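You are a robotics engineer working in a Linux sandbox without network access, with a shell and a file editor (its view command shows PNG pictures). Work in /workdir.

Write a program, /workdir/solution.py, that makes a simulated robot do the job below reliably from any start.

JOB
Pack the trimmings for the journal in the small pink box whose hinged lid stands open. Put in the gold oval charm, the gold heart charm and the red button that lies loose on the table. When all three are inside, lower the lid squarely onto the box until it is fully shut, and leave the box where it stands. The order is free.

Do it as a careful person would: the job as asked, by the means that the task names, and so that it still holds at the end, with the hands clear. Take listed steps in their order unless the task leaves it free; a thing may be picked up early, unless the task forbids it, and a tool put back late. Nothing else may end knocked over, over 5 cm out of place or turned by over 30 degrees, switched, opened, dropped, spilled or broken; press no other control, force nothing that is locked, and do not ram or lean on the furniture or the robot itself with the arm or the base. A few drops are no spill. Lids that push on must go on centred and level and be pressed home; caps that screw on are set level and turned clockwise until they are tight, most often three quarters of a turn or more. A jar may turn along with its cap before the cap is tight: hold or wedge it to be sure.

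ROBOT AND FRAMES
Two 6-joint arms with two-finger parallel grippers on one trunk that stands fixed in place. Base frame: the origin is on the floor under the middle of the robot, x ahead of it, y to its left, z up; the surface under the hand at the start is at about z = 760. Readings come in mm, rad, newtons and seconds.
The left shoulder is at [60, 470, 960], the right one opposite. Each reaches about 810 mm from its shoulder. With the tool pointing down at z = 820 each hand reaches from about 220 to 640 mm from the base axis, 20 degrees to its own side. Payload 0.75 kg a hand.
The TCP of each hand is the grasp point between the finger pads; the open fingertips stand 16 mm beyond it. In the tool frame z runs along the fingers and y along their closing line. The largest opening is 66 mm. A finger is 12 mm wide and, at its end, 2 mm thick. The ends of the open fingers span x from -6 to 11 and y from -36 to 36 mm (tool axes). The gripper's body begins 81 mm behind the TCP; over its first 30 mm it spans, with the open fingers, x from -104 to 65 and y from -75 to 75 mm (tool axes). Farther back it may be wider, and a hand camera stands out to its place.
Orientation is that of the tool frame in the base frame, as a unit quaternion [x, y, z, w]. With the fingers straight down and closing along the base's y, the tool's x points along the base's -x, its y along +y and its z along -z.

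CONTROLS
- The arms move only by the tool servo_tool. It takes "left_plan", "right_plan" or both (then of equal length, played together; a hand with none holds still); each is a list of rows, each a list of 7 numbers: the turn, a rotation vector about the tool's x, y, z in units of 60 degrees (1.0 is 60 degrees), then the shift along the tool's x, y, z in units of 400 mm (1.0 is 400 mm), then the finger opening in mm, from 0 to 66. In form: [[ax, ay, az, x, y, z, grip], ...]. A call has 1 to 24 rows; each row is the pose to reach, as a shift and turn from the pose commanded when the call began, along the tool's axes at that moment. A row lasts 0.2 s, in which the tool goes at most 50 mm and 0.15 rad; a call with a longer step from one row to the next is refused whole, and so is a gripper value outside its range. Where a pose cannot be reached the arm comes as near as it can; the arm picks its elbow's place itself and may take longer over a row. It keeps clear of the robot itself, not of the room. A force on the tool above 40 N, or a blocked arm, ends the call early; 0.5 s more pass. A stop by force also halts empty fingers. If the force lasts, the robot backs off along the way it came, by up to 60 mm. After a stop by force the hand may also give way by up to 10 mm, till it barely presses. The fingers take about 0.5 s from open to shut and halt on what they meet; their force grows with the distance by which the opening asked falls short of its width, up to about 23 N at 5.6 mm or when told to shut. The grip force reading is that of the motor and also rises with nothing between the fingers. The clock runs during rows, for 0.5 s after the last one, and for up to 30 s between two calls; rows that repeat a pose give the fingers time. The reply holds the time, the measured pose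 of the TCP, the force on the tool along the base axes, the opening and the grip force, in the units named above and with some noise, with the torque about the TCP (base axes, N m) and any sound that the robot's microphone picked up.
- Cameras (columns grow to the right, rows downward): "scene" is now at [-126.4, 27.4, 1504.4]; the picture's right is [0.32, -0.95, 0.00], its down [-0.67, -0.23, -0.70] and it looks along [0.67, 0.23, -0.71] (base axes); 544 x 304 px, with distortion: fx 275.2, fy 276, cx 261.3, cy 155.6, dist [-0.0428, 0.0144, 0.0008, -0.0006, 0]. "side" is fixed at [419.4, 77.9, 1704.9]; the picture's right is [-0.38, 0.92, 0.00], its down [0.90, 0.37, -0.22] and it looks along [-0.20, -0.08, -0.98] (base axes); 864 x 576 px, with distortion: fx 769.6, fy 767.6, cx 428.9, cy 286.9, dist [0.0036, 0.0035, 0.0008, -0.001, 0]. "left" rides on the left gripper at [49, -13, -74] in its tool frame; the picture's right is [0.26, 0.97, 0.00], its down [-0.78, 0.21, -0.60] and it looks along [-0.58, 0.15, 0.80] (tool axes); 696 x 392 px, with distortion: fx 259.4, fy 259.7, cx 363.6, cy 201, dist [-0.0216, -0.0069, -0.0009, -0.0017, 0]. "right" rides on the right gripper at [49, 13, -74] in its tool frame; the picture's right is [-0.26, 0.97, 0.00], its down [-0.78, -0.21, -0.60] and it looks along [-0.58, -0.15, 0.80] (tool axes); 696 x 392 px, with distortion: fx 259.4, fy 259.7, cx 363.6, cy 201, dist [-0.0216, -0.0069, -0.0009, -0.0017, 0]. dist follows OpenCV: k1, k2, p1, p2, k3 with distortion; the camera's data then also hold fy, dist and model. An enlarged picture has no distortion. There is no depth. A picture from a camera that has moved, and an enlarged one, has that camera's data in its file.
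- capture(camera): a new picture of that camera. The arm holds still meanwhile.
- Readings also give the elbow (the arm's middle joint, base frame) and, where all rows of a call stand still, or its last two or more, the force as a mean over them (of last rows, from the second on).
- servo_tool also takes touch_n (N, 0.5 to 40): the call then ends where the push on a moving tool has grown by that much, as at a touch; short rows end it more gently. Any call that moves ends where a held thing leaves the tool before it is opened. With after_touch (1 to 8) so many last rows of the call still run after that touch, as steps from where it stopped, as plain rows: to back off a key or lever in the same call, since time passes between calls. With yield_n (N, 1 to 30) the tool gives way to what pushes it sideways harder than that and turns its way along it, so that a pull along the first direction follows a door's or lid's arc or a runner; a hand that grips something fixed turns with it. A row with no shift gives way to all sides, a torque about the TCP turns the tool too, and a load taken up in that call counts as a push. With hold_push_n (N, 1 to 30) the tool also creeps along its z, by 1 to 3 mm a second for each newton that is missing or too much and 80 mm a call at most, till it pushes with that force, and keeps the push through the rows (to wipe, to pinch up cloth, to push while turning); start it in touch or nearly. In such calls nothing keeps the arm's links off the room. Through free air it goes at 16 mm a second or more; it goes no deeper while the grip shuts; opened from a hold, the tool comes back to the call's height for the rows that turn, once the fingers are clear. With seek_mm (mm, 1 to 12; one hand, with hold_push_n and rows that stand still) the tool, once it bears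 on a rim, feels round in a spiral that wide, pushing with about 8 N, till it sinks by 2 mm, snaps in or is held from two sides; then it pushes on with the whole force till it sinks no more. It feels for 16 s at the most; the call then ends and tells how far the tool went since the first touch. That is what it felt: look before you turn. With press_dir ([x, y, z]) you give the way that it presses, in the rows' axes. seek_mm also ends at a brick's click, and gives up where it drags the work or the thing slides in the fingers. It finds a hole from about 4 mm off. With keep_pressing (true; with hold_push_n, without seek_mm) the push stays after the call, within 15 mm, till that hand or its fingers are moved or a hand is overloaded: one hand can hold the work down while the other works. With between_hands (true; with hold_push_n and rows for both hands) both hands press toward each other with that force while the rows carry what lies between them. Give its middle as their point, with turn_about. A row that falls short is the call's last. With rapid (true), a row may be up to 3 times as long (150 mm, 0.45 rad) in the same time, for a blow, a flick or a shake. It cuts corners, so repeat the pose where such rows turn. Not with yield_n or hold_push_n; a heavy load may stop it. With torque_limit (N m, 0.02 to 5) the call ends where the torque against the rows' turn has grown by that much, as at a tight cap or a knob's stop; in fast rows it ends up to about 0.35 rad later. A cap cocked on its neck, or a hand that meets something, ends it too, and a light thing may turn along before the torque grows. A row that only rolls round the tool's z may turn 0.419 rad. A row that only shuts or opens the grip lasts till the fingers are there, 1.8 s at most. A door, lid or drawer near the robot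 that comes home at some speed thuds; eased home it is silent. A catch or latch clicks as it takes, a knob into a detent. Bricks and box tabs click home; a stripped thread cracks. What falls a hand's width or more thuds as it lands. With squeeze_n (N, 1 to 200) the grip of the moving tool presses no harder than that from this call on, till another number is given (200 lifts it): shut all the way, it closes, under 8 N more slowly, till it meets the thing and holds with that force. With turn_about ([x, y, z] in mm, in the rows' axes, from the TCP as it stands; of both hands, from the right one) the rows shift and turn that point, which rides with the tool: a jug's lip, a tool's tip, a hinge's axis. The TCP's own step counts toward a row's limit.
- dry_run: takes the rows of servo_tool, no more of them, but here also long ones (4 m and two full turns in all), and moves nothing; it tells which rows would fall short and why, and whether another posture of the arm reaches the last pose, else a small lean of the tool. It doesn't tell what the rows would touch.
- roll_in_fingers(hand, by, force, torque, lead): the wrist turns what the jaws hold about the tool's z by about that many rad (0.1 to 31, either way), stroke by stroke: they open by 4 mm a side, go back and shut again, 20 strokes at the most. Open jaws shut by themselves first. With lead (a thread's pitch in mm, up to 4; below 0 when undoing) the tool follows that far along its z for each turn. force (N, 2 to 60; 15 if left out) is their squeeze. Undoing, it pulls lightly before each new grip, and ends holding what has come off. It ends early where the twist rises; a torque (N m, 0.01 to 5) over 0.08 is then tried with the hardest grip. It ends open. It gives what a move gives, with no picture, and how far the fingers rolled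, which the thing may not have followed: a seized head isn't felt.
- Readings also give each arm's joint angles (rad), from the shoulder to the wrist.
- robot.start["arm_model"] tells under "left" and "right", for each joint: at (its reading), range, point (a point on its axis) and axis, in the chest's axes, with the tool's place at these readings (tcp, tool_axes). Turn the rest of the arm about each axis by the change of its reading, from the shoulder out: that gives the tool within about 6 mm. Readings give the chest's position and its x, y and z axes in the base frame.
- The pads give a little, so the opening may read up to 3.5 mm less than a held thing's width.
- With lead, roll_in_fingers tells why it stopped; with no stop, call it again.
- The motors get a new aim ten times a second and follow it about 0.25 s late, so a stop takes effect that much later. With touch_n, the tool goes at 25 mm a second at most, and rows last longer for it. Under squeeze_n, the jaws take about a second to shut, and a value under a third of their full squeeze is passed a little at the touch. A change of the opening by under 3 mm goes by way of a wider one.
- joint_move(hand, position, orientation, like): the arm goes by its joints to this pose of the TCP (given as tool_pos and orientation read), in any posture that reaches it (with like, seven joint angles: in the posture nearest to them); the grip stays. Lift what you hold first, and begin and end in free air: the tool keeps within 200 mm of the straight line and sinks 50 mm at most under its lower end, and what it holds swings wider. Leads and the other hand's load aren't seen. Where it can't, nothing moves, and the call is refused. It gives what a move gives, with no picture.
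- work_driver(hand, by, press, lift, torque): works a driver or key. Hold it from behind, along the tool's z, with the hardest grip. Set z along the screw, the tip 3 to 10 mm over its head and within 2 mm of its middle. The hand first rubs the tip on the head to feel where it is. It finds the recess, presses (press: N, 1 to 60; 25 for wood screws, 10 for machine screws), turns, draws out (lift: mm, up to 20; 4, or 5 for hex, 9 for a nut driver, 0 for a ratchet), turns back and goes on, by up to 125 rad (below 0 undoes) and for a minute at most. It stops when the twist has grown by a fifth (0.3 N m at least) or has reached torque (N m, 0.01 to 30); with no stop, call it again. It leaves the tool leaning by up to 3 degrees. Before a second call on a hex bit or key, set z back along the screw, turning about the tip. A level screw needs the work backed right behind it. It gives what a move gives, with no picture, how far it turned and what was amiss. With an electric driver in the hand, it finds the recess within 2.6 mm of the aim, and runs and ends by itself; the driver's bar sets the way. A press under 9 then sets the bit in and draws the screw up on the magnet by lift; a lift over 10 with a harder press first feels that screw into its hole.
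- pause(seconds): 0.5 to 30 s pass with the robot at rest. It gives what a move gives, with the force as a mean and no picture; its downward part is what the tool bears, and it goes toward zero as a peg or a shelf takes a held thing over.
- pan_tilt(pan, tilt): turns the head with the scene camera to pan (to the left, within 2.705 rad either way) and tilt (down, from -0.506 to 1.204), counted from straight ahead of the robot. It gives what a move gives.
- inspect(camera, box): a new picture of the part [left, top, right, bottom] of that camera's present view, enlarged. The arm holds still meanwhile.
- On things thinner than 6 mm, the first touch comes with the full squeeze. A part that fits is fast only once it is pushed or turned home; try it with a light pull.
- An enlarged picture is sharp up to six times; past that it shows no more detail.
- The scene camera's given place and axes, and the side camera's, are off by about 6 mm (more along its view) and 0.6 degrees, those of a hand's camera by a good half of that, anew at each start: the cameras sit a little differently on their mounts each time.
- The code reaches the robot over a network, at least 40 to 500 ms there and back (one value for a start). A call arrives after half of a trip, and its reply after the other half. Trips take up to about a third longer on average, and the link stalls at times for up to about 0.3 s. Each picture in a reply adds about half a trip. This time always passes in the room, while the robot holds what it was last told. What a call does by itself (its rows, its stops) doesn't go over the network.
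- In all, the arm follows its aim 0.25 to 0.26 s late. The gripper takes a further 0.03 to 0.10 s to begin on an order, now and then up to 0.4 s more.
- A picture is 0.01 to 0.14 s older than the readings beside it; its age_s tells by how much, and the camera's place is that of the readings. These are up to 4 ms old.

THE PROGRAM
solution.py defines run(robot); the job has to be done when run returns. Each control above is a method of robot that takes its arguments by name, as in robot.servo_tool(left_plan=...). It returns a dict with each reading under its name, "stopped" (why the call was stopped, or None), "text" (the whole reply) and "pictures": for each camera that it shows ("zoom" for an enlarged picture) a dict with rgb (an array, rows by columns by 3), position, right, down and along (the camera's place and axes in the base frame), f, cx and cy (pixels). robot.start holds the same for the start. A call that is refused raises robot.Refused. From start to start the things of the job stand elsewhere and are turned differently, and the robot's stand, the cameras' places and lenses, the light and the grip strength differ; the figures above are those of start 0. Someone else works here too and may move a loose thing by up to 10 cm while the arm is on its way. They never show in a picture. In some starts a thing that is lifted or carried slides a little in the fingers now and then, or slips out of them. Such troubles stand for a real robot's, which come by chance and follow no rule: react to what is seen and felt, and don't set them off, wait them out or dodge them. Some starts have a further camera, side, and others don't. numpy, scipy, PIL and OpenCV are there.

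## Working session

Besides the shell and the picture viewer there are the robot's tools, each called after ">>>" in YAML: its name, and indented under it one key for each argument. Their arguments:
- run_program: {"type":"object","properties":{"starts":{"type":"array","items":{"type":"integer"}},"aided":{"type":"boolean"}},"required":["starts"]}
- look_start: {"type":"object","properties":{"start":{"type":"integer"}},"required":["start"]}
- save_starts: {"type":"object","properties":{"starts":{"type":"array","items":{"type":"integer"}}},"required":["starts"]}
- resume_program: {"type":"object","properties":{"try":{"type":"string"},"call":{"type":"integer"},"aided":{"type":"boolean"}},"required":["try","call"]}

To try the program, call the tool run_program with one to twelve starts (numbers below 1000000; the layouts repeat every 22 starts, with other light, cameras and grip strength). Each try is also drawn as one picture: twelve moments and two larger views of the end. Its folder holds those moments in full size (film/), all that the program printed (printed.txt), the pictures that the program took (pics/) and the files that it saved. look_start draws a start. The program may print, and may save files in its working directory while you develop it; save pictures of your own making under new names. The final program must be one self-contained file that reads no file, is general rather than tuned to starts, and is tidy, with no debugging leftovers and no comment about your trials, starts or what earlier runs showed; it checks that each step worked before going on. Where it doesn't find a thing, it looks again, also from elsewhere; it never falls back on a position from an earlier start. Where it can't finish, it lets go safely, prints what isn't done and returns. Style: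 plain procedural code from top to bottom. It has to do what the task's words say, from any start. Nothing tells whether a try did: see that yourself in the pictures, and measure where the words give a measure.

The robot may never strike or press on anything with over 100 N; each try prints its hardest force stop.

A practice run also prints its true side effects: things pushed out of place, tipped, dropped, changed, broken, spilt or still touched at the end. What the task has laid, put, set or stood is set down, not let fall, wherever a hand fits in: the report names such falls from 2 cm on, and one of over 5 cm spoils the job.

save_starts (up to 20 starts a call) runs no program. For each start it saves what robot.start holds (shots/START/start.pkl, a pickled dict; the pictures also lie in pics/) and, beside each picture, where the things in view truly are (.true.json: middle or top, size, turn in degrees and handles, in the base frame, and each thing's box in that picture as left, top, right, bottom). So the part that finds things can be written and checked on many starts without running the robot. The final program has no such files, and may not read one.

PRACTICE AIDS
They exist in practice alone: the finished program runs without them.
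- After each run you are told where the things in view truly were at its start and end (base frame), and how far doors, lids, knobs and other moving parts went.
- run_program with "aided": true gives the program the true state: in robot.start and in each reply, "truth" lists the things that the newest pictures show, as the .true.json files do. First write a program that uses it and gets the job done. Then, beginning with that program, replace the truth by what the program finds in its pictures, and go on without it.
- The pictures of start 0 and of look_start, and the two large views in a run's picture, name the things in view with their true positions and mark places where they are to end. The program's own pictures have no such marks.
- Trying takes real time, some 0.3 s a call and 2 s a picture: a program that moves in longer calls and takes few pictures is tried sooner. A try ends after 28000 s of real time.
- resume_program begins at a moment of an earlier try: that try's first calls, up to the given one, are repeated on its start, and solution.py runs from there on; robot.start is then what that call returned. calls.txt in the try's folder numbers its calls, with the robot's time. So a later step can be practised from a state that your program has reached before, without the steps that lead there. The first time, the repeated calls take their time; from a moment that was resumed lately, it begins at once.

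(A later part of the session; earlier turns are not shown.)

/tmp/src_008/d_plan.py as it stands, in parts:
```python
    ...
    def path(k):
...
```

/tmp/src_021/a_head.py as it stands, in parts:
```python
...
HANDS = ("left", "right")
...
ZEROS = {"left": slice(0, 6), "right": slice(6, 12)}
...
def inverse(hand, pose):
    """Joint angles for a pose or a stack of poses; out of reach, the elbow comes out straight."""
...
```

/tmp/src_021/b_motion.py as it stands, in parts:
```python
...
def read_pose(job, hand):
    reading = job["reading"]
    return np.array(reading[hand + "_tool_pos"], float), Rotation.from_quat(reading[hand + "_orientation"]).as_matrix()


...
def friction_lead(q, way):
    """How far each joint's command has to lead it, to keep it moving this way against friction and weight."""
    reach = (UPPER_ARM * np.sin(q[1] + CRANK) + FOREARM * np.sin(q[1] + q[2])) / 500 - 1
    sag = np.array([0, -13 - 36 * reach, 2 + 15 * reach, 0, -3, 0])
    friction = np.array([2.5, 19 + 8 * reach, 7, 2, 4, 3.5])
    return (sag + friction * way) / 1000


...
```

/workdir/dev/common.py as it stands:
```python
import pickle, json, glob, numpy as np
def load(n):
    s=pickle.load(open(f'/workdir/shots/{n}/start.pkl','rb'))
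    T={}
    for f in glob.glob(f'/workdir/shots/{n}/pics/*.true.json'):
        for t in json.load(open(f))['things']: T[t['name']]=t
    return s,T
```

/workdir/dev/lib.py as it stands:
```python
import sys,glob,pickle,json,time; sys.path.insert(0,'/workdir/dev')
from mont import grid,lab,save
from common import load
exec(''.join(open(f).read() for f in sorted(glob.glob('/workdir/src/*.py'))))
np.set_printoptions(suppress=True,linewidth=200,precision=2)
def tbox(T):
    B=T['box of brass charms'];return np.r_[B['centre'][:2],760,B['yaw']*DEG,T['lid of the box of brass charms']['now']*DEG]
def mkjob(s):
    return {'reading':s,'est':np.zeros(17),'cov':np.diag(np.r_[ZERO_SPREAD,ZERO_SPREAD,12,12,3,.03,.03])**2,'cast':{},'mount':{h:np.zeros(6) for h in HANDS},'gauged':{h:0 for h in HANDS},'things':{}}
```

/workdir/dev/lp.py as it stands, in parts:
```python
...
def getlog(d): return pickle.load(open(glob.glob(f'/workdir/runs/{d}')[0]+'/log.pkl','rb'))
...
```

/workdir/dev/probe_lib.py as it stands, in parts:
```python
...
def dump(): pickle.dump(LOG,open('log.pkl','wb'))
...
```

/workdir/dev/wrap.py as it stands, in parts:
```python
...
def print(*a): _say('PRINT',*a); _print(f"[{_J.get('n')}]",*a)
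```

>>> run_program:
  starts: [232,233,234,235,236,237,238,239,240,241,252,263]

```text
start 232: the program ran to its end; ended at 333 s after 193 calls; force stops 0; side effects: none; picture: runs/022_start232/film.png
truly, at the start (base frame, mm): oval charm middle [337.0, 162.0, 761.0], turned -87.0 degrees; box of brass charms middle [366.0, 72.0, 778.0], turned 16.0 degrees; heart charm middle [365.0, -160.0, 761.0], turned -55.0 degrees; button middle [409.0, -134.0, 762.0], turned 34.0 degrees; lid of the box of brass charms middle [349.0, 129.0, 842.0], turned to 105.0 degrees (shut 0.0, open 105.0); square acrylic block middle [552.0, -172.0, 770.0], turned -77.0 degrees; long lettering stamp middle [552.0, -172.0, 764.0], turned 103.0 degrees; pink ledger card middle [616.0, 33.0, 763.0], turned -82.0 degrees; scrap paper sheet middle [656.0, 72.0, 763.0], its own corners [[522.0, 219.0, 763.0], [565.0, -104.0, 763.0], [789.0, -74.0, 763.0], [746.0, 249.0, 763.0]], 100% lying open; ink pad lid middle [614.0, -278.0, 766.0], turned -4.0 degrees; black ink pad middle [659.0, -159.0, 771.0], turned -74.0 degrees
truly, at the end (base frame, mm): oval charm middle [387.0, 89.0, 765.0], turned 178.0 degrees; box of brass charms middle [365.0, 75.0, 778.0], turned 16.0 degrees; heart charm middle [353.0, 78.0, 765.0], turned 70.0 degrees; button middle [373.0, 63.0, 766.0], turned -119.0 degrees; lid of the box of brass charms middle [366.0, 72.0, 799.0], turned to -0.0 degrees (shut 0.0, open 105.0); white tag middle [540.0, -610.0, 760.0], turned -96.0 degrees; heat tool switch middle [660.0, -621.0, 820.0], slid to 0.0 (shut 0.0, open 12.0); ink pad lid middle [614.0, -278.0, 766.0], turned -4.0 degrees; heat tool middle [660.0, -608.0, 788.0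], turned -90.0 degrees; heat tool cord middle [462.0, -796.0, 765.0]; kraft backing card middle [535.0, -750.0, 760.0], turned -86.0 degrees
truly, parts that move: lid of the box of brass charms turns from 0 (shut) to 105 (open) degrees: 105 at the start, -0 to 105 on the way, -0 at the end; heat tool switch slides from 0 (shut) to 12 (open) mm: 0 at the start, 0 to 0 on the way, 0 at the end
[193] The trimmings are in the box and its lid is shut.

start 233: the program ran to its end; ended at 377 s after 177 calls; force stops 0; side effects: none; picture: runs/022_start233/film.png
truly, at the start (base frame, mm): oval charm middle [478.0, 232.0, 761.0], turned -25.0 degrees; box of brass charms middle [363.0, -2.0, 778.0], turned 153.0 degrees; heart charm middle [395.0, -184.0, 761.0], turned 44.0 degrees; button middle [462.0, -160.0, 762.0], turned 133.0 degrees; lid of the box of brass charms middle [336.0, -56.0, 842.0], turned to 105.0 degrees (shut 0.0, open 105.0); pink ledger card middle [616.0, 33.0, 763.0], turned -82.0 degrees; square acrylic block middle [552.0, -172.0, 770.0], turned -77.0 degrees; long lettering stamp middle [552.0, -172.0, 764.0], turned 103.0 degrees; scrap paper sheet middle [656.0, 72.0, 763.0], its own corners [[522.0, 219.0, 763.0], [565.0, -104.0, 763.0], [789.0, -74.0, 763.0], [746.0, 249.0, 763.0]], 100% lying open; ink pad lid middle [614.0, -278.0, 766.0], turned -4.0 degrees; black ink pad middle [659.0, -159.0, 771.0], turned -74.0 degrees
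truly, at the end (base frame, mm): oval charm middle [383.0, -25.0, 765.0], turned -26.0 degrees; box of brass charms middle [362.0, -5.0, 778.0], turned 153.0 degrees; heart charm middle [354.0, 10.0, 765.0], turned 61.0 degrees; button middle [380.0, 5.0, 766.0], turned 111.0 degrees; lid of the box of brass charms middle [364.0, -1.0, 799.0], turned to -0.0 degrees (shut 0.0, open 105.0); white tag middle [540.0, -610.0, 760.0], turned -96.0 degrees; heat tool switch middle [660.0, -621.0, 820.0], slid to 0.0 (shut 0.0, open 12.0); ink pad lid middle [614.0, -278.0, 766.0], turned -4.0 degrees; heat tool middle [660.0, -608.0, 788.0], turned -90.0 degrees; heat tool cord middle [462.0, -796.0, 765.0]; kraft backing card middle [535.0, -750.0, 760.0], turned -86.0 degrees
truly, parts that move: lid of the box of brass charms turns from 0 (shut) to 105 (open) degrees: 105 at the start, -0 to 105 on the way, -0 at the end; heat tool switch slides from 0 (shut) to 12 (open) mm: 0 at the start, 0 to 0 on the way, 0 at the end
[21] Setback: the oval charm is not where it was seen
[177] The trimmings are in the box and its lid is shut.

start 234: the program ran to its end; ended at 436 s after 219 calls; force stops 0; side effects: none; picture: runs/022_start234/film.png
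truly, at the start (base frame, mm): oval charm middle [350.0, 114.0, 761.0], turned 61.0 degrees; box of brass charms middle [363.0, 23.0, 778.0], turned 15.0 degrees; heart charm middle [394.0, -170.0, 761.0], turned -55.0 degrees; button middle [379.0, -53.0, 762.0], turned 53.0 degrees; lid of the box of brass charms middle [347.0, 81.0, 842.0], turned to 105.0 degrees (shut 0.0, open 105.0); square acrylic block middle [552.0, -172.0, 770.0], turned -77.0 degrees; long lettering stamp middle [552.0, -172.0, 764.0], turned 103.0 degrees; ink pad lid middle [614.0, -278.0, 766.0], turned -4.0 degrees; black ink pad middle [659.0, -159.0, 771.0], turned -74.0 degrees; pink ledger card middle [616.0, 33.0, 763.0], turned -82.0 degrees
truly, at the end (base frame, mm): oval charm middle [388.0, 34.0, 765.0], turned 1.0 degrees; box of brass charms middle [363.0, 27.0, 778.0], turned 15.0 degrees; heart charm middle [329.0, 29.0, 765.0], turned -76.0 degrees; button middle [362.0, 38.0, 766.0], turned 73.0 degrees; lid of the box of brass charms middle [364.0, 23.0, 799.0], turned to -0.0 degrees (shut 0.0, open 105.0); white tag middle [540.0, -610.0, 760.0], turned -96.0 degrees; heat tool switch middle [660.0, -621.0, 820.0], slid to 0.0 (shut 0.0, open 12.0); ink pad lid middle [614.0, -278.0, 766.0], turned -4.0 degrees; heat tool middle [660.0, -608.0, 788.0], turned -90.0 degrees; kraft backing card middle [535.0, -750.0, 760.0], turned -86.0 degrees; heat tool cord middle [462.0, -796.0, 765.0]
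truly, parts that move: lid of the box of brass charms turns from 0 (shut) to 105 (open) degrees: 105 at the start, -0 to 105 on the way, -0 at the end; heat tool switch slides from 0 (shut) to 12 (open) mm: 0 at the start, 0 to 0 on the way, 0 at the end
[22] Setback: the oval charm is not where it was seen
[152] Setback: the fingers came down beside the button
[219] The trimmings are in the box and its lid is shut.

start 235: the program ran to its end; ended at 541 s after 292 calls; force stops 0; side effects: none; picture: runs/022_start235/film.png
truly, at the start (base frame, mm): oval charm middle [474.0, 158.0, 761.0], turned -41.0 degrees; box of brass charms middle [369.0, 106.0, 778.0], turned -96.0 degrees; heart charm middle [434.0, -70.0, 761.0], turned -111.0 degrees; button middle [441.0, -186.0, 762.0], turned 119.0 degrees; lid of the box of brass charms middle [429.0, 100.0, 842.0], turned to 105.0 degrees (shut 0.0, open 105.0); square acrylic block middle [552.0, -172.0, 770.0], turned -77.0 degrees; long lettering stamp middle [552.0, -172.0, 764.0], turned 103.0 degrees; pink ledger card middle [616.0, 33.0, 763.0], turned -82.0 degrees; ink pad lid middle [614.0, -278.0, 766.0], turned -4.0 degrees; black ink pad middle [659.0, -159.0, 771.0], turned -74.0 degrees; scrap paper sheet middle [656.0, 72.0, 763.0], its own corners [[522.0, 219.0, 763.0], [565.0, -104.0, 763.0], [789.0, -74.0, 763.0], [746.0, 249.0, 763.0]], 100% lying open
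truly, at the end (base frame, mm): oval charm middle [334.0, 154.0, 765.0], turned -86.0 degrees; box of brass charms middle [319.0, 128.0, 778.0], turned -96.0 degrees; heart charm middle [320.0, 113.0, 765.0], turned 30.0 degrees; button middle [306.0, 146.0, 766.0], turned -26.0 degrees; lid of the box of brass charms middle [315.0, 128.0, 799.0], turned to -0.0 degrees (shut 0.0, open 105.0); white tag middle [540.0, -610.0, 760.0], turned -96.0 degrees; heat tool switch middle [660.0, -621.0, 820.0], slid to 0.0 (shut 0.0, open 12.0); ink pad lid middle [614.0, -278.0, 766.0], turned -4.0 degrees; heat tool middle [660.0, -608.0, 788.0], turned -90.0 degrees
truly, parts that move: lid of the box of brass charms turns from 0 (shut) to 105 (open) degrees: 105 at the start, -0 to 105 on the way, -0 at the end; heat tool switch slides from 0 (shut) to 12 (open) mm: 0 at the start, 0 to 0 on the way, 0 at the end
[62] Setback: the box is not as it was seen before
[292] The trimmings are in the box and its lid is shut.

start 236: the program ran to its end; ended at 521 s after 265 calls; force stops 0; side effects: none; picture: runs/022_start236/film.png
truly, at the start (base frame, mm): oval charm middle [484.0, 165.0, 761.0], turned -12.0 degrees; box of brass charms middle [400.0, 65.0, 778.0], turned -78.0 degrees; heart charm middle [397.0, -210.0, 761.0], turned -108.0 degrees; button middle [319.0, -87.0, 762.0], turned -1.0 degrees; lid of the box of brass charms middle [458.0, 77.0, 842.0], turned to 105.0 degrees (shut 0.0, open 105.0); square acrylic block middle [552.0, -271.0, 770.0], turned -77.0 degrees; pink ledger card middle [615.0, -67.0, 763.0], turned -82.0 degrees; long lettering stamp middle [552.0, -271.0, 764.0], turned 103.0 degrees; scrap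 paper sheet middle [655.0, -28.0, 763.0], its own corners [[522.0, 119.0, 763.0], [565.0, -204.0, 763.0], [789.0, -174.0, 763.0], [746.0, 149.0, 763.0]], 100% lying open; black ink pad middle [659.0, -259.0, 771.0], turned -74.0 degrees
truly, at the end (base frame, mm): oval charm middle [414.0, 45.0, 765.0], turned -88.0 degrees; box of brass charms middle [403.0, 65.0, 778.0], turned -78.0 degrees; heart charm middle [404.0, 68.0, 765.0], turned 16.0 degrees; button middle [409.0, 96.0, 766.0], turned -53.0 degrees; lid of the box of brass charms middle [399.0, 64.0, 799.0], turned to -0.0 degrees (shut 0.0, open 105.0); manila tag middle [535.0, 705.0, 760.0], turned -82.0 degrees; square acrylic block middle [552.0, -271.0, 770.0], turned -77.0 degrees; ink pad lid middle [614.0, -378.0, 766.0], turned -4.0 degrees; long lettering stamp middle [552.0, -271.0, 764.0], turned 103.0 degrees; white tag middle [540.0, -710.0, 760.0], turned -96.0 degrees
truly, parts that move: lid of the box of brass charms turns from 0 (shut) to 105 (open) degrees: 105 at the start, -0 to 105 on the way, -0 at the end
[91] Setback: the heart charm is not where it was seen
[118] Setback: the right arm stopped short: stopped in row 5 (right hand): the held thing left the tool; the commanded pose is now the measured one
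[118] Setback: the heart charm slipped out of the fingers
[265] The trimmings are in the box and its lid is shut.

start 237: the program ran to its end; ended at 370 s after 227 calls; force stops 0; side effects: none; picture: runs/022_start237/film.png
truly, at the start (base frame, mm): oval charm middle [636.0, -534.0, 761.0], turned 173.0 degrees; box of brass charms middle [452.0, -600.0, 778.0], turned -155.0 degrees; heart charm middle [485.0, -774.0, 761.0], turned -175.0 degrees; button middle [436.0, -728.0, 762.0], turned -59.0 degrees; lid of the box of brass charms middle [477.0, -655.0, 842.0], turned to 105.0 degrees (shut 0.0, open 105.0)
truly, at the end (base frame, mm): oval charm middle [433.0, -625.0, 765.0], turned 10.0 degrees; box of brass charms middle [453.0, -602.0, 778.0], turned -156.0 degrees; heart charm middle [474.0, -587.0, 765.0], turned 158.0 degrees; button middle [458.0, -616.0, 766.0], turned 26.0 degrees; lid of the box of brass charms middle [451.0, -598.0, 799.0], turned to -0.0 degrees (shut 0.0, open 105.0)
truly, parts that move: lid of the box of brass charms turns from 0 (shut) to 105 (open) degrees: 105 at the start, -0 to 105 on the way, -0 at the end
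[57] Setback: the heart charm is not where it was seen
[227] The trimmings are in the box and its lid is shut.

start 238: the program ran to its end; ended at 372 s after 182 calls; force stops 0; side effects: none; picture: runs/022_start238/film.png
truly, at the start (base frame, mm): oval charm middle [490.0, 190.0, 761.0], turned -29.0 degrees; box of brass charms middle [419.0, 29.0, 778.0], turned -82.0 degrees; heart charm middle [394.0, -97.0, 761.0], turned 5.0 degrees; button middle [325.0, -119.0, 762.0], turned -105.0 degrees; lid of the box of brass charms middle [478.0, 37.0, 842.0], turned to 105.0 degrees (shut 0.0, open 105.0); square acrylic block middle [552.0, -172.0, 770.0], turned -77.0 degrees; long lettering stamp middle [552.0, -172.0, 764.0], turned 103.0 degrees; ink pad lid middle [614.0, -278.0, 766.0], turned -4.0 degrees; black ink pad middle [659.0, -159.0, 771.0], turned -74.0 degrees; pink ledger card middle [616.0, 33.0, 763.0], turned -82.0 degrees; small monogram stamp middle [728.0, -199.0, 764.0], turned -106.0 degrees; scrap paper sheet middle [656.0, 72.0, 763.0], its own corners [[522.0, 219.0, 763.0], [565.0, -104.0, 763.0], [789.0, -74.0, 763.0], [746.0, 249.0, 763.0]], 100% lying open; grey pear stamp middle [740.0, -245.0, 765.0], turned -90.0 degrees; postcard lettering stamp middle [771.0, -147.0, 764.0], turned -165.0 degrees
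truly, at the end (base frame, mm): oval charm middle [433.0, 3.0, 765.0], turned 89.0 degrees; box of brass charms middle [422.0, 29.0, 778.0], turned -81.0 degrees; heart charm middle [425.0, 56.0, 765.0], turned -111.0 degrees; button middle [417.0, 31.0, 766.0], turned 167.0 degrees; lid of the box of brass charms middle [418.0, 28.0, 799.0], turned to -0.0 degrees (shut 0.0, open 105.0); white tag middle [540.0, -610.0, 760.0], turned -96.0 degrees; heat tool switch middle [660.0, -621.0, 820.0], slid to 0.0 (shut 0.0, open 12.0); ink pad lid middle [614.0, -278.0, 766.0], turned -4.0 degrees; heat tool middle [660.0, -608.0, 788.0], turned -90.0 degrees; kraft backing card middle [535.0, -750.0, 760.0], turned -86.0 degrees; heat tool cord middle [462.0, -796.0, 765.0]
truly, parts that move: lid of the box of brass charms turns from 0 (shut) to 105 (open) degrees: 105 at the start, -0 to 105 on the way, -0 at the end; heat tool switch slides from 0 (shut) to 12 (open) mm: 0 at the start, 0 to 0 on the way, 0 at the end
[182] The trimmings are in the box and its lid is shut.

start 239: the program ran to its end; ended at 364 s after 182 calls; force stops 0; side effects: none; picture: runs/022_start239/film.png
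truly, at the start (base frame, mm): oval charm middle [354.0, 122.0, 761.0], turned -99.0 degrees; box of brass charms middle [383.0, -11.0, 778.0], turned -22.0 degrees; heart charm middle [424.0, -218.0, 761.0], turned 17.0 degrees; button middle [436.0, -111.0, 762.0], turned 113.0 degrees; lid of the box of brass charms middle [405.0, 44.0, 842.0], turned to 105.0 degrees (shut 0.0, open 105.0); square acrylic block middle [552.0, -271.0, 770.0], turned -77.0 degrees; long lettering stamp middle [552.0, -271.0, 764.0], turned 103.0 degrees; pink ledger card middle [615.0, -67.0, 763.0], turned -82.0 degrees; black ink pad middle [659.0, -259.0, 771.0], turned -74.0 degrees; ink pad lid middle [614.0, -378.0, 766.0], turned -4.0 degrees
truly, at the end (base frame, mm): oval charm middle [411.0, -10.0, 765.0], turned -42.0 degrees; box of brass charms middle [383.0, -6.0, 778.0], turned -22.0 degrees; heart charm middle [358.0, 11.0, 765.0], turned -132.0 degrees; button middle [384.0, -9.0, 766.0], turned -142.0 degrees; lid of the box of brass charms middle [382.0, -9.0, 799.0], turned to -0.0 degrees (shut 0.0, open 105.0); square acrylic block middle [552.0, -271.0, 770.0], turned -77.0 degrees; ink pad lid middle [614.0, -378.0, 766.0], turned -4.0 degrees; long lettering stamp middle [552.0, -271.0, 764.0], turned 103.0 degrees; white tag middle [540.0, -710.0, 760.0], turned -96.0 degrees; manila tag middle [535.0, 705.0, 760.0], turned -82.0 degrees
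truly, parts that move: lid of the box of brass charms turns from 0 (shut) to 105 (open) degrees: 105 at the start, -0 to 105 on the way, -0 at the end
[182] The trimmings are in the box and its lid is shut.

start 240: the program ran to its end; ended at 1333 s after 620 calls; force stops 0; side effects: none; picture: runs/022_start240/film.png
truly, at the start (base frame, mm): oval charm middle [475.0, 203.0, 761.0], turned 121.0 degrees; box of brass charms middle [360.0, 30.0, 778.0], turned 26.0 degrees; heart charm middle [366.0, -166.0, 761.0], turned -153.0 degrees; button middle [313.0, -148.0, 762.0], turned -30.0 degrees; lid of the box of brass charms middle [334.0, 84.0, 842.0], turned to 105.0 degrees (shut 0.0, open 105.0); square acrylic block middle [552.0, -271.0, 770.0], turned -77.0 degrees; long lettering stamp middle [552.0, -271.0, 764.0], turned 103.0 degrees; pink ledger card middle [615.0, -67.0, 763.0], turned -82.0 degrees; scrap paper sheet middle [655.0, -28.0, 763.0], its own corners [[522.0, 119.0, 763.0], [565.0, -204.0, 763.0], [789.0, -174.0, 763.0], [746.0, 149.0, 763.0]], 100% lying open; black ink pad middle [659.0, -259.0, 771.0], turned -74.0 degrees
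truly, at the end (base frame, mm): oval charm middle [378.0, 32.0, 765.0], turned 25.0 degrees; box of brass charms middle [360.0, 30.0, 778.0], turned 26.0 degrees; heart charm middle [344.0, 25.0, 765.0], turned -107.0 degrees; button middle [378.0, 60.0, 766.0], turned -96.0 degrees; lid of the box of brass charms middle [334.0, 84.0, 842.0], turned to 105.0 degrees (shut 0.0, open 105.0); square acrylic block middle [552.0, -271.0, 770.0], turned -77.0 degrees; ink pad lid middle [614.0, -378.0, 766.0], turned -4.0 degrees; long lettering stamp middle [552.0, -271.0, 764.0], turned 103.0 degrees; manila tag middle [535.0, 705.0, 760.0], turned -82.0 degrees; white tag middle [540.0, -710.0, 760.0], turned -96.0 degrees
truly, parts that move: lid of the box of brass charms turns from 0 (shut) to 105 (open) degrees: 105 at the start, 105 to 105 on the way, 105 at the end
[89] Setback: the right arm stopped short: stopped in row 5 (right hand): the held thing left the tool; the commanded pose is now the measured one
[89] Setback: the heart charm slipped out of the fingers
[201] Setback: the lid is not shut
[232] Setback: the lid is not shut
[272] Setback: the lid is not shut
[308] Setback: the lid is not shut
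[347] Setback: the lid is not shut
[386] Setback: the lid is not shut
[426] Setback: the lid is not shut
[466] Setback: the lid is not shut
[503] Setback: the lid is not shut
[543] Setback: the lid is not shut
[582] Setback: the lid is not shut
[618] Setback: the lid is not shut
[620] Not done: the lid is not shut

start 241: the program ran to its end; ended at 269 s after 106 calls; force stops 0; side effects: none; picture: runs/022_start241/film.png
truly, at the start (base frame, mm): oval charm middle [354.0, 112.0, 761.0], turned 13.0 degrees; box of brass charms middle [454.0, 82.0, 778.0], turned 104.0 degrees; heart charm middle [399.0, -130.0, 761.0], turned 9.0 degrees; button middle [266.0, -104.0, 762.0], turned 54.0 degrees; lid of the box of brass charms middle [396.0, 68.0, 842.0], turned to 105.0 degrees (shut 0.0, open 105.0); square acrylic block middle [552.0, -222.0, 770.0], turned -77.0 degrees; long lettering stamp middle [552.0, -222.0, 764.0], turned 103.0 degrees; pink ledger card middle [615.0, -17.0, 763.0], turned -82.0 degrees; black ink pad middle [659.0, -209.0, 771.0], turned -74.0 degrees; scrap paper sheet middle [656.0, 22.0, 763.0], its own corners [[522.0, 169.0, 763.0], [565.0, -154.0, 763.0], [789.0, -124.0, 763.0], [746.0, 199.0, 763.0]], 100% lying open; ink pad lid middle [614.0, -328.0, 766.0], turned -4.0 degrees
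truly, at the end (base frame, mm): oval charm middle [452.0, 55.0, 765.0], turned -61.0 degrees; box of brass charms middle [454.0, 82.0, 778.0], turned 104.0 degrees; heart charm middle [399.0, -129.0, 761.0], turned 9.0 degrees; button middle [266.0, -104.0, 762.0], turned 54.0 degrees; lid of the box of brass charms middle [396.0, 68.0, 842.0], turned to 105.0 degrees (shut 0.0, open 105.0); white tag middle [540.0, -660.0, 760.0], turned -96.0 degrees; ink pad lid middle [614.0, -328.0, 766.0], turned -4.0 degrees; manila tag middle [535.0, 755.0, 760.0], turned -82.0 degrees; square acrylic block middle [552.0, -222.0, 770.0], turned -77.0 degrees; long lettering stamp middle [552.0, -222.0, 764.0], turned 103.0 degrees; heat tool switch middle [660.0, -671.0, 820.0], slid to 0.0 (shut 0.0, open 12.0)
truly, parts that move: lid of the box of brass charms turns from 0 (shut) to 105 (open) degrees: 105 at the start, 105 to 105 on the way, 105 at the end; heat tool switch slides from 0 (shut) to 12 (open) mm: 0 at the start, 0 to 0 on the way, 0 at the end
[101] Setback: there is no room to set the heart charm down
[101] Setback: there is no room to set the heart charm down
[101] Setback: there is no room to set the heart charm down
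[101] Setback: there is no room to set the heart charm down
[101] Setback: there is no room to set the heart charm down
[101] Setback: there is no room to set the heart charm down
[101] Setback: there is no room to set the heart charm down
[101] Setback: there is no room to set the heart charm down
[101] Setback: there is no room to set the heart charm down
[101] Setback: there is no room to set the heart charm down
[101] Setback: there is no room to set the heart charm down
[101] Setback: there is no room to set the heart charm down
[106] Not done: the heart charm is not in the box, the button is not in the box, the lid is not shut

start 252: the program ran to its end; ended at 380 s after 206 calls; force stops 0; side effects: none; picture: runs/022_start252/film.png
truly, at the start (base frame, mm): oval charm middle [431.0, 214.0, 761.0], turned -136.0 degrees; box of brass charms middle [454.0, 22.0, 778.0], turned 100.0 degrees; heart charm middle [356.0, -50.0, 761.0], turned -153.0 degrees; button middle [268.0, -113.0, 762.0], turned -118.0 degrees; lid of the box of brass charms middle [395.0, 11.0, 842.0], turned to 105.0 degrees (shut 0.0, open 105.0); pink ledger card middle [616.0, 33.0, 763.0], turned -82.0 degrees; scrap paper sheet middle [656.0, 72.0, 763.0], its own corners [[522.0, 219.0, 763.0], [565.0, -104.0, 763.0], [789.0, -74.0, 763.0], [746.0, 249.0, 763.0]], 100% lying open; square acrylic block middle [552.0, -172.0, 770.0], turned -77.0 degrees; long lettering stamp middle [552.0, -172.0, 764.0], turned 103.0 degrees; craft mat middle [749.0, 66.0, 761.0], turned -90.0 degrees; 11 Janvier 1896 date stamp middle [744.0, 284.0, 769.0], turned -80.0 degrees; No 7 number stamp middle [741.0, 328.0, 769.0], turned -80.0 degrees
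truly, at the end (base frame, mm): oval charm middle [451.0, -5.0, 765.0], turned -58.0 degrees; box of brass charms middle [448.0, 22.0, 778.0], turned 102.0 degrees; heart charm middle [450.0, 60.0, 765.0], turned -28.0 degrees; button middle [454.0, 31.0, 766.0], turned -85.0 degrees; lid of the box of brass charms middle [452.0, 23.0, 799.0], turned to -0.0 degrees (shut 0.0, open 105.0); white tag middle [540.0, -610.0, 760.0], turned -96.0 degrees; heat tool switch middle [660.0, -621.0, 820.0], slid to 0.0 (shut 0.0, open 12.0); heat tool cord middle [462.0, -796.0, 765.0]; kraft backing card middle [535.0, -750.0, 760.0], turned -86.0 degrees; heat tool middle [660.0, -608.0, 788.0], turned -90.0 degrees; ink pad lid middle [614.0, -278.0, 766.0], turned -4.0 degrees
truly, parts that move: lid of the box of brass charms turns from 0 (shut) to 105 (open) degrees: 105 at the start, -0 to 105 on the way, -0 at the end; heat tool switch slides from 0 (shut) to 12 (open) mm: 0 at the start, 0 to 0 on the way, 0 at the end
[67] Setback: the heart charm is not where it was seen
[206] The trimmings are in the box and its lid is shut.

start 263: the program ran to its end; ended at 287 s after 110 calls; force stops 0; side effects: none; picture: runs/022_start263/film.png
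truly, at the start (base frame, mm): oval charm middle [354.0, 112.0, 761.0], turned 13.0 degrees; box of brass charms middle [454.0, 82.0, 778.0], turned 104.0 degrees; heart charm middle [399.0, -130.0, 761.0], turned 9.0 degrees; button middle [266.0, -104.0, 762.0], turned 54.0 degrees; lid of the box of brass charms middle [396.0, 68.0, 842.0], turned to 105.0 degrees (shut 0.0, open 105.0); square acrylic block middle [552.0, -221.0, 770.0], turned -77.0 degrees; long lettering stamp middle [552.0, -221.0, 764.0], turned 103.0 degrees; pink ledger card middle [615.0, -17.0, 763.0], turned -82.0 degrees; black ink pad middle [659.0, -209.0, 771.0], turned -74.0 degrees; ink pad lid middle [614.0, -328.0, 766.0], turned -4.0 degrees
truly, at the end (base frame, mm): oval charm middle [456.0, 54.0, 765.0], turned -63.0 degrees; box of brass charms middle [454.0, 83.0, 778.0], turned 104.0 degrees; heart charm middle [401.0, -129.0, 761.0], turned 10.0 degrees; button middle [266.0, -104.0, 762.0], turned 54.0 degrees; lid of the box of brass charms middle [396.0, 68.0, 842.0], turned to 105.0 degrees (shut 0.0, open 105.0); white tag middle [540.0, -660.0, 760.0], turned -96.0 degrees; ink pad lid middle [614.0, -328.0, 766.0], turned -4.0 degrees; manila tag middle [535.0, 755.0, 760.0], turned -82.0 degrees; square acrylic block middle [552.0, -221.0, 770.0], turned -77.0 degrees; long lettering stamp middle [552.0, -221.0, 764.0], turned 103.0 degrees
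truly, parts that move: lid of the box of brass charms turns from 0 (shut) to 105 (open) degrees: 105 at the start, 105 to 105 on the way, 105 at the end; heat tool switch slides from 0 (shut) to 12 (open) mm: 0 at the start, 0 to 0 on the way, 0 at the end
[105] Setback: there is no room to set the heart charm down
[105] Setback: there is no room to set the heart charm down
[105] Setback: there is no room to set the heart charm down
[105] Setback: there is no room to set the heart charm down
[105] Setback: there is no room to set the heart charm down
[105] Setback: there is no room to set the heart charm down
[105] Setback: there is no room to set the heart charm down
[105] Setback: there is no room to set the heart charm down
[105] Setback: there is no room to set the heart charm down
[105] Setback: there is no room to set the heart charm down
[105] Setback: there is no room to set the heart charm down
[105] Setback: there is no room to set the heart charm down
[110] Not done: the heart charm is not in the box, the button is not in the box, the lid is not shut
```

```bash
cd /workdir; cat dev/tr.sh; dev/tr.sh 022_start240 165 202 | cut -c1-230
```

```text
#!/bin/bash
# tr.sh RUN FROM TO [exclude]
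grep -v "${4:-gauge}" /workdir/runs/$1/trace.txt | sed 's/dq \[[^]]*\]//; s/pick_up>//; s/(array(\[-\?0. *, *-\?0. *,//; s/tip(box)//; s/  */ /g' | cut -c1-150 | awk -F'[][]' -v a=$2 -v b=$3 '$2>=a && $2<=b'
[165] put_down>rise>glide r 5 [ 9.5 -16.5 86.1] err [ 3.3 -0.9 16.1] F [10.7, 14.3, -7.1] g 29.2 clr 49 
[166] put_down r (66,) [ 9.7 -17.2 86. ] F [-3.1, -3.0, -1.4] g 65.9 0.0
[167] seen right butt [382.6 58.3] [21.4 21.2] m0.1; hear [350.9 22.6] [24.7 19.5] m0.3; oval [382.3 30.4] [27. 17.6] m0.3;
[168] get_clear>rise>glide r 6 [-14.6 -51.5 150.4] err [ 0.5 -0. 0.4] F [9.8, 12.7, -5.0] g 65.9 clr 104 
[168] plan_lid left 9.3 [ 0. 10. -20. 180. 0.]
[168] plan_lid right 1.3 [ 15. 25. -10. 0. -18.]
[169] shut_lid>view_box>go_to_see>travel r 6 [-36.7 16.8 185.2] err [ 2.4 -4.8 17.9] F [-7.1, -17.6, -2.4] g 65.9 clr 65 
[170] seen right butt [381.6 58.5] [21. 20.7] m0.1; oval [381.6 30.5] [27.1 17.5] m0.2; hear [350.2 22.7] [24.5 19.2] m0.3;
[171] shut_lid>check_contents>view_box>go_to_see>travel r 1 [-34.3 19.3 168. ] err [ 3.5 -1.5 0.7] F [-8.9, -17.2, -2.6] g 65.9 clr 53 
[172] seen right butt [381.9 58.6] [21.3 20.6] m0.0; oval [381.8 30.6] [27.4 17.4] m0.3; hear [350.3 22.9] [24.2 19.3] m0.4;
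[173] shut_lid>lead_lid>travel r 14 [-27. 58.4 164.5] err [0. 0.4 2.6] F [-10.9, -17.2, -2.3] g 40.0 clr 42 
[174] seen right oval [381.1 31.7] [26.9 17.7] m0.2; hear [349.6 23.9] [24.6 19.2] m0.6; butt [381.5 59.7] [21.4 20.6] m0.7;
[175] shut_lid>lead_lid>glide r 4 [-17.7 63.5 136.7] err [4.9 0.7 0.8] F [-7.2, -16.0, 1.2] g 40.0 clr 17 
[176] seen right butt [380.9 59.7] [21.6 20.8] m0.0; oval [380.6 31.6] [27.2 17.7] m0.2; hear [349. 24.1] [24.7 19.3] m0.6;
[177] shut_lid>lead_lid>glide r 4 [-15.2 67.4 110.7] err [ 4.2 -2.4 -1.2] F [-8.9, -19.8, 0.6] g 40.0 clr 11 
[178] seen right oval [380.1 31.5] [27.4 17.8] m0.1; hear [348.6 23.9] [24.6 19.6] m1.3;
[179] shut_lid>lead_lid r 4 [-21.4 47.6 132.3] err [-2.8 -2.5 16.8] F [11.9, 22.6, -1.1] g 20.2 clr 12 
[180] shut_lid>lead_lid r 4 [-14. 28.6 139.1] err [ 2.2 4.2 26.4] F [10.6, 17.7, -4.1] g 16.2 clr 34 
[181] shut_lid>lead_lid r 4 [-14.1 7.5 128.7] err [ 2.1 4. 25.3] F [12.7, 18.2, -2.5] g 16.2 clr 51 
[182] shut_lid>lead_lid r 4 [-14.4 7.2 121.7] err [ 3.2 1. 23. ] F [-0.9, -2.0, 5.4] g 48.2 clr 38 
[183] shut_lid>lead_lid r 4 [-18.8 3.3 84.4] err [ 0.4 -3.4 -5.7] F [1.7, 2.7, 5.3] g 64.4 clr 26 
[184] shut_lid>lead_lid r 4 [-12.7 -3.4 96.8] err [ 4.1 2.9 19.3] F [-0.9, -0.4, 4.0] g 64.4 clr 36 
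[185] shut_lid>lead_lid r 4 [-16.1 -10.6 65.4] err [0.3 2.9 3.1] F [0.7, 2.8, 5.7] g 64.4 clr 14 
[186] shut_lid>lead_lid r 4 [-16.2 -15. 58.6] err [1.5 0.3 0. ] F [-0.1, -1.1, 5.3] g 64.4 clr 8 
[187] shut_lid>lead_lid r 4 [-14.9 -15.8 56.7] err [2.5 1.1 1.3] F [0.7, 0.2, 5.9] g 64.4 clr 7 
[188] shut_lid>lead_lid r 4 [-16.2 -17.7 50.9] err [ 1.8 -0.5 -1.4] F [1.3, 2.7, 4.1] g 64.4 clr 4 
[189] shut_lid>lead_lid r 4 [-17. -19. 45.8] err [ 1.7 -2. -3.2] F [-10.1, -12.8, 3.9] g 64.4 clr 5 
[190] shut_lid>lead_lid r 4 [-13.1 -16.2 55.3] err [4. 2.1 9.5] F [-0.9, -1.6, -1.8] g 64.4 clr 6 
[191] shut_lid>lead_lid r 4 [-12.8 -15.2 55.5] err [ 3.8 3.3 12.9] F [-4.8, -6.8, 4.9] g 64.4 clr 5 
[192] shut_lid>lead_lid r 4 [-20.4 -18.6 36.7] err [-1.7 -2.7 -2.5] F [2.3, 0.9, 5.9] g 64.4 clr 5 
[193] shut_lid>lead_lid r 4 [-19.5 -18.8 32.2] err [-0.8 -2.6 -3.8] F [-5.8, -8.3, 4.7] g 64.4 clr 5 
[194] shut_lid>lead_lid r 4 [-14.2 -20.6 52.2] err [ 3.3 1.2 16.9] F [6.4, 10.4, -7.3] g 64.4 clr 7 
[195] shut_lid>lead_lid r 4 [-12.9 -30. 48.7] err [ 4.6 1.3 14.7] F [11.1, 15.0, -6.1] g 64.4 clr 16 
[196] shut_lid>view_box>go_to_see>travel>rise>glide r 8 [-37.6 -80.4 149.2] err [-0.8 -2.9 -0.8] F [12.0, 13.1, -4.8] g 64.4 clr 119 
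[197] shut_lid>view_box>go_to_see>travel r 18 [-38.5 13.9 184.7] err [ 1.8 -7.8 17.4] F [-7.6, -17.7, -3.2] g 64.4 clr 68 
[198] seen right butt [380.6 58.4] [21.2 20.7] m0.0; oval [380.3 30.5] [26.9 17.7] m0.2; hear [348.8 22.8] [24.2 19.1] m0.5;
[200] shut_lid>view_box>go_to_see>travel r 30 [-41. 16.9 173.7] err [-1.2 -0.5 -1.3] F [-3.8, -10.5, -0.6] g 64.4 clr 59 
[201] seen right butt [379. 58.8] [21.4 20.7] m0.1; oval [378.8 30.8] [27. 17.8] m0.2; hear [347.2 23.1] [24.1 18.7] m0.8;
[201] PRINT Setback: the lid is not shut
[201] plan_lid left 9.1 [ 0. 10. -20. 180. 0.]
[201] plan_lid right 1.3 [ 15. 25. -10. 0. -18.]
```

```bash
cd /workdir; grep -n "plan_drop\|plan_pick\|plan_slide" runs/022_start241/trace.txt | head -24; grep -n "plan_drop" runs/022_start263/trace.txt | head -6
```

```text
5:[5]    plan_drop left 3.6 31 [-24.2   6.6  11.6] 1.0s
6:[5]    plan_drop right 45.1 35 [ -5.8 -12.6  15.6] 12.1s
7:[5]    plan_pick left 44.6 20 45.0 {} litter 0
8:[5]    plan_slide 12.4 28 [ 0. 85.  0.] left 5.1s
9:[5]    plan_pick right 69.4 20 46.0 {} litter 0
10:[5]    plan_slide 17.4 34 [-25.   43.3   0. ] right 2.4s
26:[18]    plan_pick left 54.8 20 46.0 {} litter 0
27:[18]    plan_slide 14.5 29 [ 0. 85.  0.] left 2.4s
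50:[37]    plan_pick left 0.5 5 40.0 {} litter 0
51:[37]    plan_pick right inf 20 47.0 {} litter 0
52:[37]    plan_slide inf 56 [50.  0.  0.] right 0.0s
57:[40]    plan_pick left 1.9 5 38.0 {} litter 1
77:[54]    plan_drop left 2.1 29 [-26.3  10.2  10.3] 1.2s
93:[66]    plan_pick left inf 20 44.0 {} litter 0
94:[66]    plan_slide 17.5 34 [-73.6  42.5   0. ] left 0.2s
95:[66]    plan_pick right 0.2 0 43.0 {} litter 0
114:[84]    plan_pick right 0.0 0 40.0 {} litter 0
137:[101]    plan_drop right 52.6 28 [ -5.8 -12.6  14.4] 7.8s
138:[101]    plan_drop right inf 61 [127.5 -28.5   4.6] 0.1s
140:[101]    plan_drop right 52.6 28 [ -5.8 -12.6  14.4] 8.3s
141:[101]    plan_drop right inf 61 [127.5 -28.5   4.6] 0.1s
143:[101]    plan_drop right 52.6 28 [ -5.8 -12.6  14.4] 7.1s
144:[101]    plan_drop right inf 61 [127.5 -28.5   4.6] 0.1s
146:[101]    plan_drop right 52.6 28 [ -5.8 -12.6  14.4] 8.8s
5:[5]    plan_drop left 3.9 35 [-25.6  13.1  11.9] 1.3s
6:[5]    plan_drop right 59.7 36 [-44.6 -22.7  13.3] 9.7s
81:[57]    plan_drop left 2.1 28 [-27.1   7.2  10.5] 1.3s
143:[105]    plan_drop right 47.4 35 [ -5.8 -12.6  15.7] 6.9s
144:[105]    plan_drop right inf 61 [138.5 -38.   12. ] 0.2s
146:[105]    plan_drop right 47.4 35 [ -5.8 -12.6  15.7] 6.1s
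```

```bash
cd /workdir/dev; export OMP_NUM_THREADS=1; cat > jt.py <<'E'
from lp import *
L=getlog(sys.argv[1]); h=sys.argv[2]
np.set_printoptions(precision=0)
prev=None
for n in range(int(sys.argv[3]),int(sys.argv[4])):
    k,w,r,st=L[n]
    if k!='servo_tool' or h+'_plan' not in st['kw']: continue
    q=inverse(h,read_pose({'reading':r},h)); a=inverse(h,L[n+1][3]['aim'][h])
    if prev is not None: print(n,w.split('>')[-1][:8],'q1,2',q[1:3]*1000,'moved',(q-prev[0])[:3]*1000,'cmd moved',(a-prev[1])[:3]*1000,'lead',(a-q)[:3]*1000,'model',friction_lead(q,-np.ones(6))[1:3]*1000,friction_lead(q,np.ones(6))[1:3]*1000)
    prev=q,a
E
python jt.py 022_start240 right 160 198
```

```text
162 glide q1,2 [ 793. 1365.] moved [  5.  42. -23.] cmd moved [  6.  45. -32.] lead [  6.  45. -14.] model [-32.  -5.] [6. 9.]
163 glide q1,2 [ 826. 1330.] moved [  5.  32. -35.] cmd moved [  6.  35. -39.] lead [  7.  48. -18.] model [-33.  -5.] [5. 9.]
164 set_grip q1,2 [ 826. 1328.] moved [-0.  0. -2.] cmd moved [0. 0. 0.] lead [  7.  48. -16.] model [-33.  -5.] [5. 9.]
165 glide q1,2 [ 592. 1510.] moved [ -38. -234.  181.] cmd moved [ -45. -275.  187.] lead [  1.   7. -11.] model [-30.  -6.] [7. 8.]
166 set_grip q1,2 [ 592. 1508.] moved [-1.  0. -2.] cmd moved [0. 0. 0.] lead [ 2.  7. -9.] model [-30.  -6.] [7. 8.]
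168 glide q1,2 [ 385. 1623.] moved [ -49. -207.  115.] cmd moved [ -45. -204.  116.] lead [ 5.  9. -8.] model [-27.  -7.] [9. 7.]
169 travel q1,2 [ 471. 1294.] moved [ 299.   86. -329.] cmd moved [ 293.  128. -351.] lead [ -0.  51. -29.] model [-31.  -5.] [7. 9.]
171 travel q1,2 [ 519. 1264.] moved [  0.  48. -30.] cmd moved [ -4.  44. -24.] lead [ -5.  48. -24.] model [-31.  -5.] [6. 9.]
173 travel q1,2 [687. 967.] moved [ -51.  169. -297.] cmd moved [ -48.  171. -297.] lead [ -2.  50. -24.] model [-35.  -4.] [ 4. 10.]
175 glide q1,2 [743. 961.] moved [ 9. 55. -6.] cmd moved [14. 54. -4.] lead [  2.  50. -22.] model [-36.  -4.] [ 4. 10.]
177 glide q1,2 [797. 946.] moved [  3.  54. -15.] cmd moved [  5.  52. -13.] lead [  4.  47. -20.] model [-37.  -3.] [ 3. 11.]
179 lead_lid q1,2 [ 663. 1136.] moved [ -47. -133.  189.] cmd moved [ -56. -171.  191.] lead [ -5.  10. -18.] model [-34.  -4.] [ 5. 10.]
180 lead_lid q1,2 [ 600. 1247.] moved [-57. -63. 111.] cmd moved [-58. -62. 111.] lead [ -6.  11. -18.] model [-33.  -5.] [6. 9.]
181 lead_lid q1,2 [ 569. 1353.] moved [-57. -31. 106.] cmd moved [-56. -35. 116.] lead [-5.  7. -8.] model [-31.  -5.] [6. 9.]
182 lead_lid q1,2 [ 574. 1368.] moved [ 4.  5. 14.] cmd moved [13. 49. 10.] lead [  4.  51. -12.] model [-31.  -5.] [6. 9.]
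183 lead_lid q1,2 [ 635. 1380.] moved [-4. 61. 12.] cmd moved [-7. 55. 26.] lead [ 0. 45.  2.] model [-32.  -5.] [6. 9.]
184 lead_lid q1,2 [ 597. 1419.] moved [-19. -39.  40.] cmd moved [-17. -41.  34.] lead [ 3. 43. -4.] model [-31.  -5.] [7. 9.]
185 lead_lid q1,2 [ 642. 1445.] moved [-11.  46.  26.] cmd moved [-14.  49.  28.] lead [-0. 46. -2.] model [-31.  -5.] [7. 9.]
186 lead_lid q1,2 [ 650. 1454.] moved [-7.  8.  9.] cmd moved [-6.  8.  8.] lead [ 0. 47. -4.] model [-31.  -5.] [7. 9.]
187 lead_lid q1,2 [ 653. 1457.] moved [-2.  3.  3.] cmd moved [-1.  4.  3.] lead [ 1. 48. -4.] model [-31.  -5.] [7. 9.]
188 lead_lid q1,2 [ 658. 1470.] moved [-2.  5. 13.] cmd moved [-1.  6.  4.] lead [  2.  49. -13.] model [-31.  -5.] [7. 9.]
189 lead_lid q1,2 [ 668. 1466.] moved [ 0. 10. -4.] cmd moved [ 2.  7. -0.] lead [ 4. 45. -9.] model [-31.  -5.] [7. 9.]
190 lead_lid q1,2 [ 654. 1464.] moved [  1. -14.  -2.] cmd moved [  1. -36.  -2.] lead [ 4. 24. -8.] model [-31.  -5.] [7. 9.]
191 lead_lid q1,2 [ 655. 1464.] moved [-0.  1.  0.] cmd moved [ 0. 22.  2.] lead [ 4. 45. -6.] model [-31.  -5.] [7. 9.]
192 lead_lid q1,2 [ 678. 1486.] moved [ 0. 23. 22.] cmd moved [ 0. 28. 19.] lead [  5.  50. -10.] model [-31.  -5.] [7. 9.]
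193 lead_lid q1,2 [ 689. 1479.] moved [ 1. 12. -7.] cmd moved [ -0.  10. -13.] lead [  3.  49. -15.] model [-31.  -5.] [7. 9.]
194 lead_lid q1,2 [ 650. 1488.] moved [-11. -40.   9.] cmd moved [-13. -83.  23.] lead [ 1.  5. -2.] model [-30.  -6.] [7. 8.]
195 lead_lid q1,2 [ 648. 1501.] moved [-16.  -1.  13.] cmd moved [-17.  -8.  21.] lead [-0. -1.  6.] model [-30.  -6.] [7. 8.]
196 glide q1,2 [ 358. 1628.] moved [ -80. -291.  127.] cmd moved [ -78. -274.   98.] lead [  3.  16. -22.] model [-26.  -7.] [10.  7.]
197 travel q1,2 [ 474. 1287.] moved [ 347.  116. -341.] cmd moved [ 344.  151. -343.] lead [  0.  50. -24.] model [-31.  -5.] [7. 9.]
```

```bash
cd /workdir/dev; export OMP_NUM_THREADS=1; cat > col_lead.py <<'E'
from lp import *
import os
out=pickle.load(open('/tmp/lead.pkl','rb')) if os.path.exists('/tmp/lead.pkl') else {}
for d in sorted(glob.glob('/workdir/runs/0*_start*')):
    name=d.split('/')[-1]
    if int(name[:3])<18 or name[:3]=='021' or (name,'left') in out: continue
    try: L=pickle.load(open(d+'/log.pkl','rb'))
    except Exception: continue
    if 'more' not in L[1][3]: continue
    for h in HANDS:
        rows=[];pq=inverse(h,read_pose({'reading':L[0][2]},h))
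        for n in range(1,len(L)-1):
            k,w,r,st=L[n]
            if k!='servo_tool' or h+'_plan' not in st['kw']: continue
            q=inverse(h,read_pose({'reading':r},h)); a=inverse(h,L[n+1][3]['aim'][h]); P=np.array(st['kw'][h+'_plan'])
            rows.append(dict(n=n,w=w,q=q,moved=q-pq,lead=a-q,way=st['more']['way'][h],rest=len(P)>2 and np.allclose(P[-1],P[-3]),F=r[h+'_force'],z=st['est'][ZEROS[h]],stopped=r['stopped'])); pq=q
        out[name,h]=rows
pickle.dump(out,open('/tmp/lead.pkl','wb')); print(len(out))
E
python col_lead.py; cat > t_lead.py <<'E'
from lib import *
D=pickle.load(open('/tmp/lead.pkl','rb'))
M=[]
for key,rows in D.items():
    m=[]
    for j in (1,2):
        for s in (-1,1):
            v=[(r['lead']-friction_lead(r['q'],r['way']))[j]*1000 for r in rows if r['rest'] and r['way'][j]==s and r['moved'][j]*s>0.01 and 'slide_out' not in r['w'] and 'nudge' not in r['w']]
            m+=[np.median(v) if len(v)>4 else np.nan,np.std(v) if len(v)>4 else np.nan]
    M.append(m)
M=np.array(M);K=list(D)
print('median of medians',np.nanmedian(M,axis=0),'\nspread',np.nanstd(M,axis=0))
np.set_printoptions(precision=0)
for k in np.argsort(-np.nan_to_num(np.abs(M[:,0])+np.abs(M[:,2])))[:14]: print(K[k],M[k,::2],M[k,1::2])
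E
python t_lead.py
```

```text
96
median of medians [-0.7   3.22  2.62  3.18  0.59  6.56 -0.39  4.44] 
spread [4.57 1.37 4.57 1.55 2.83 3.3  2.7  1.14]
('022_start240', 'right') [ 36.  40. -10. -14.] [8. 9. 9. 6.]
('022_start237', 'right') [-8. -5.  1. -1.] [3. 4. 9. 6.]
('022_start236', 'right') [ 5.  7. -2. -4.] [2. 3. 5. 5.]
('019_start121', 'left') [ 2.  9. -6. -6.] [ 6.  4. 10.  5.]
('018_start105', 'right') [-7. -3.  4.  2.] [3. 2. 5. 3.]
('020_start231', 'left') [-4.  4.  1.  3.] [4. 2. 6. 5.]
('019_start131', 'right') [ 1.  7. -1. -3.] [3. 3. 5. 4.]
('020_start225', 'left') [-2.  6.  0. -3.] [3. 4. 7. 4.]
('019_start116', 'left') [-1.  7. -2. -2.] [4. 3. 8. 4.]
('018_start111', 'left') [-6.  2. -0.  2.] [2. 3. 6. 4.]
('018_start100', 'right') [ 1.  7.  2. -3.] [5. 4. 7. 4.]
('019_start118', 'right') [ 4.  4. -0. -1.] [4. 2. 4. 2.]
('022_start234', 'right') [ 2.  5. -0. -3.] [4. 4. 9. 5.]
('018_start108', 'left') [-7.  1.  9.  6.] [5. 3. 8. 5.]
```

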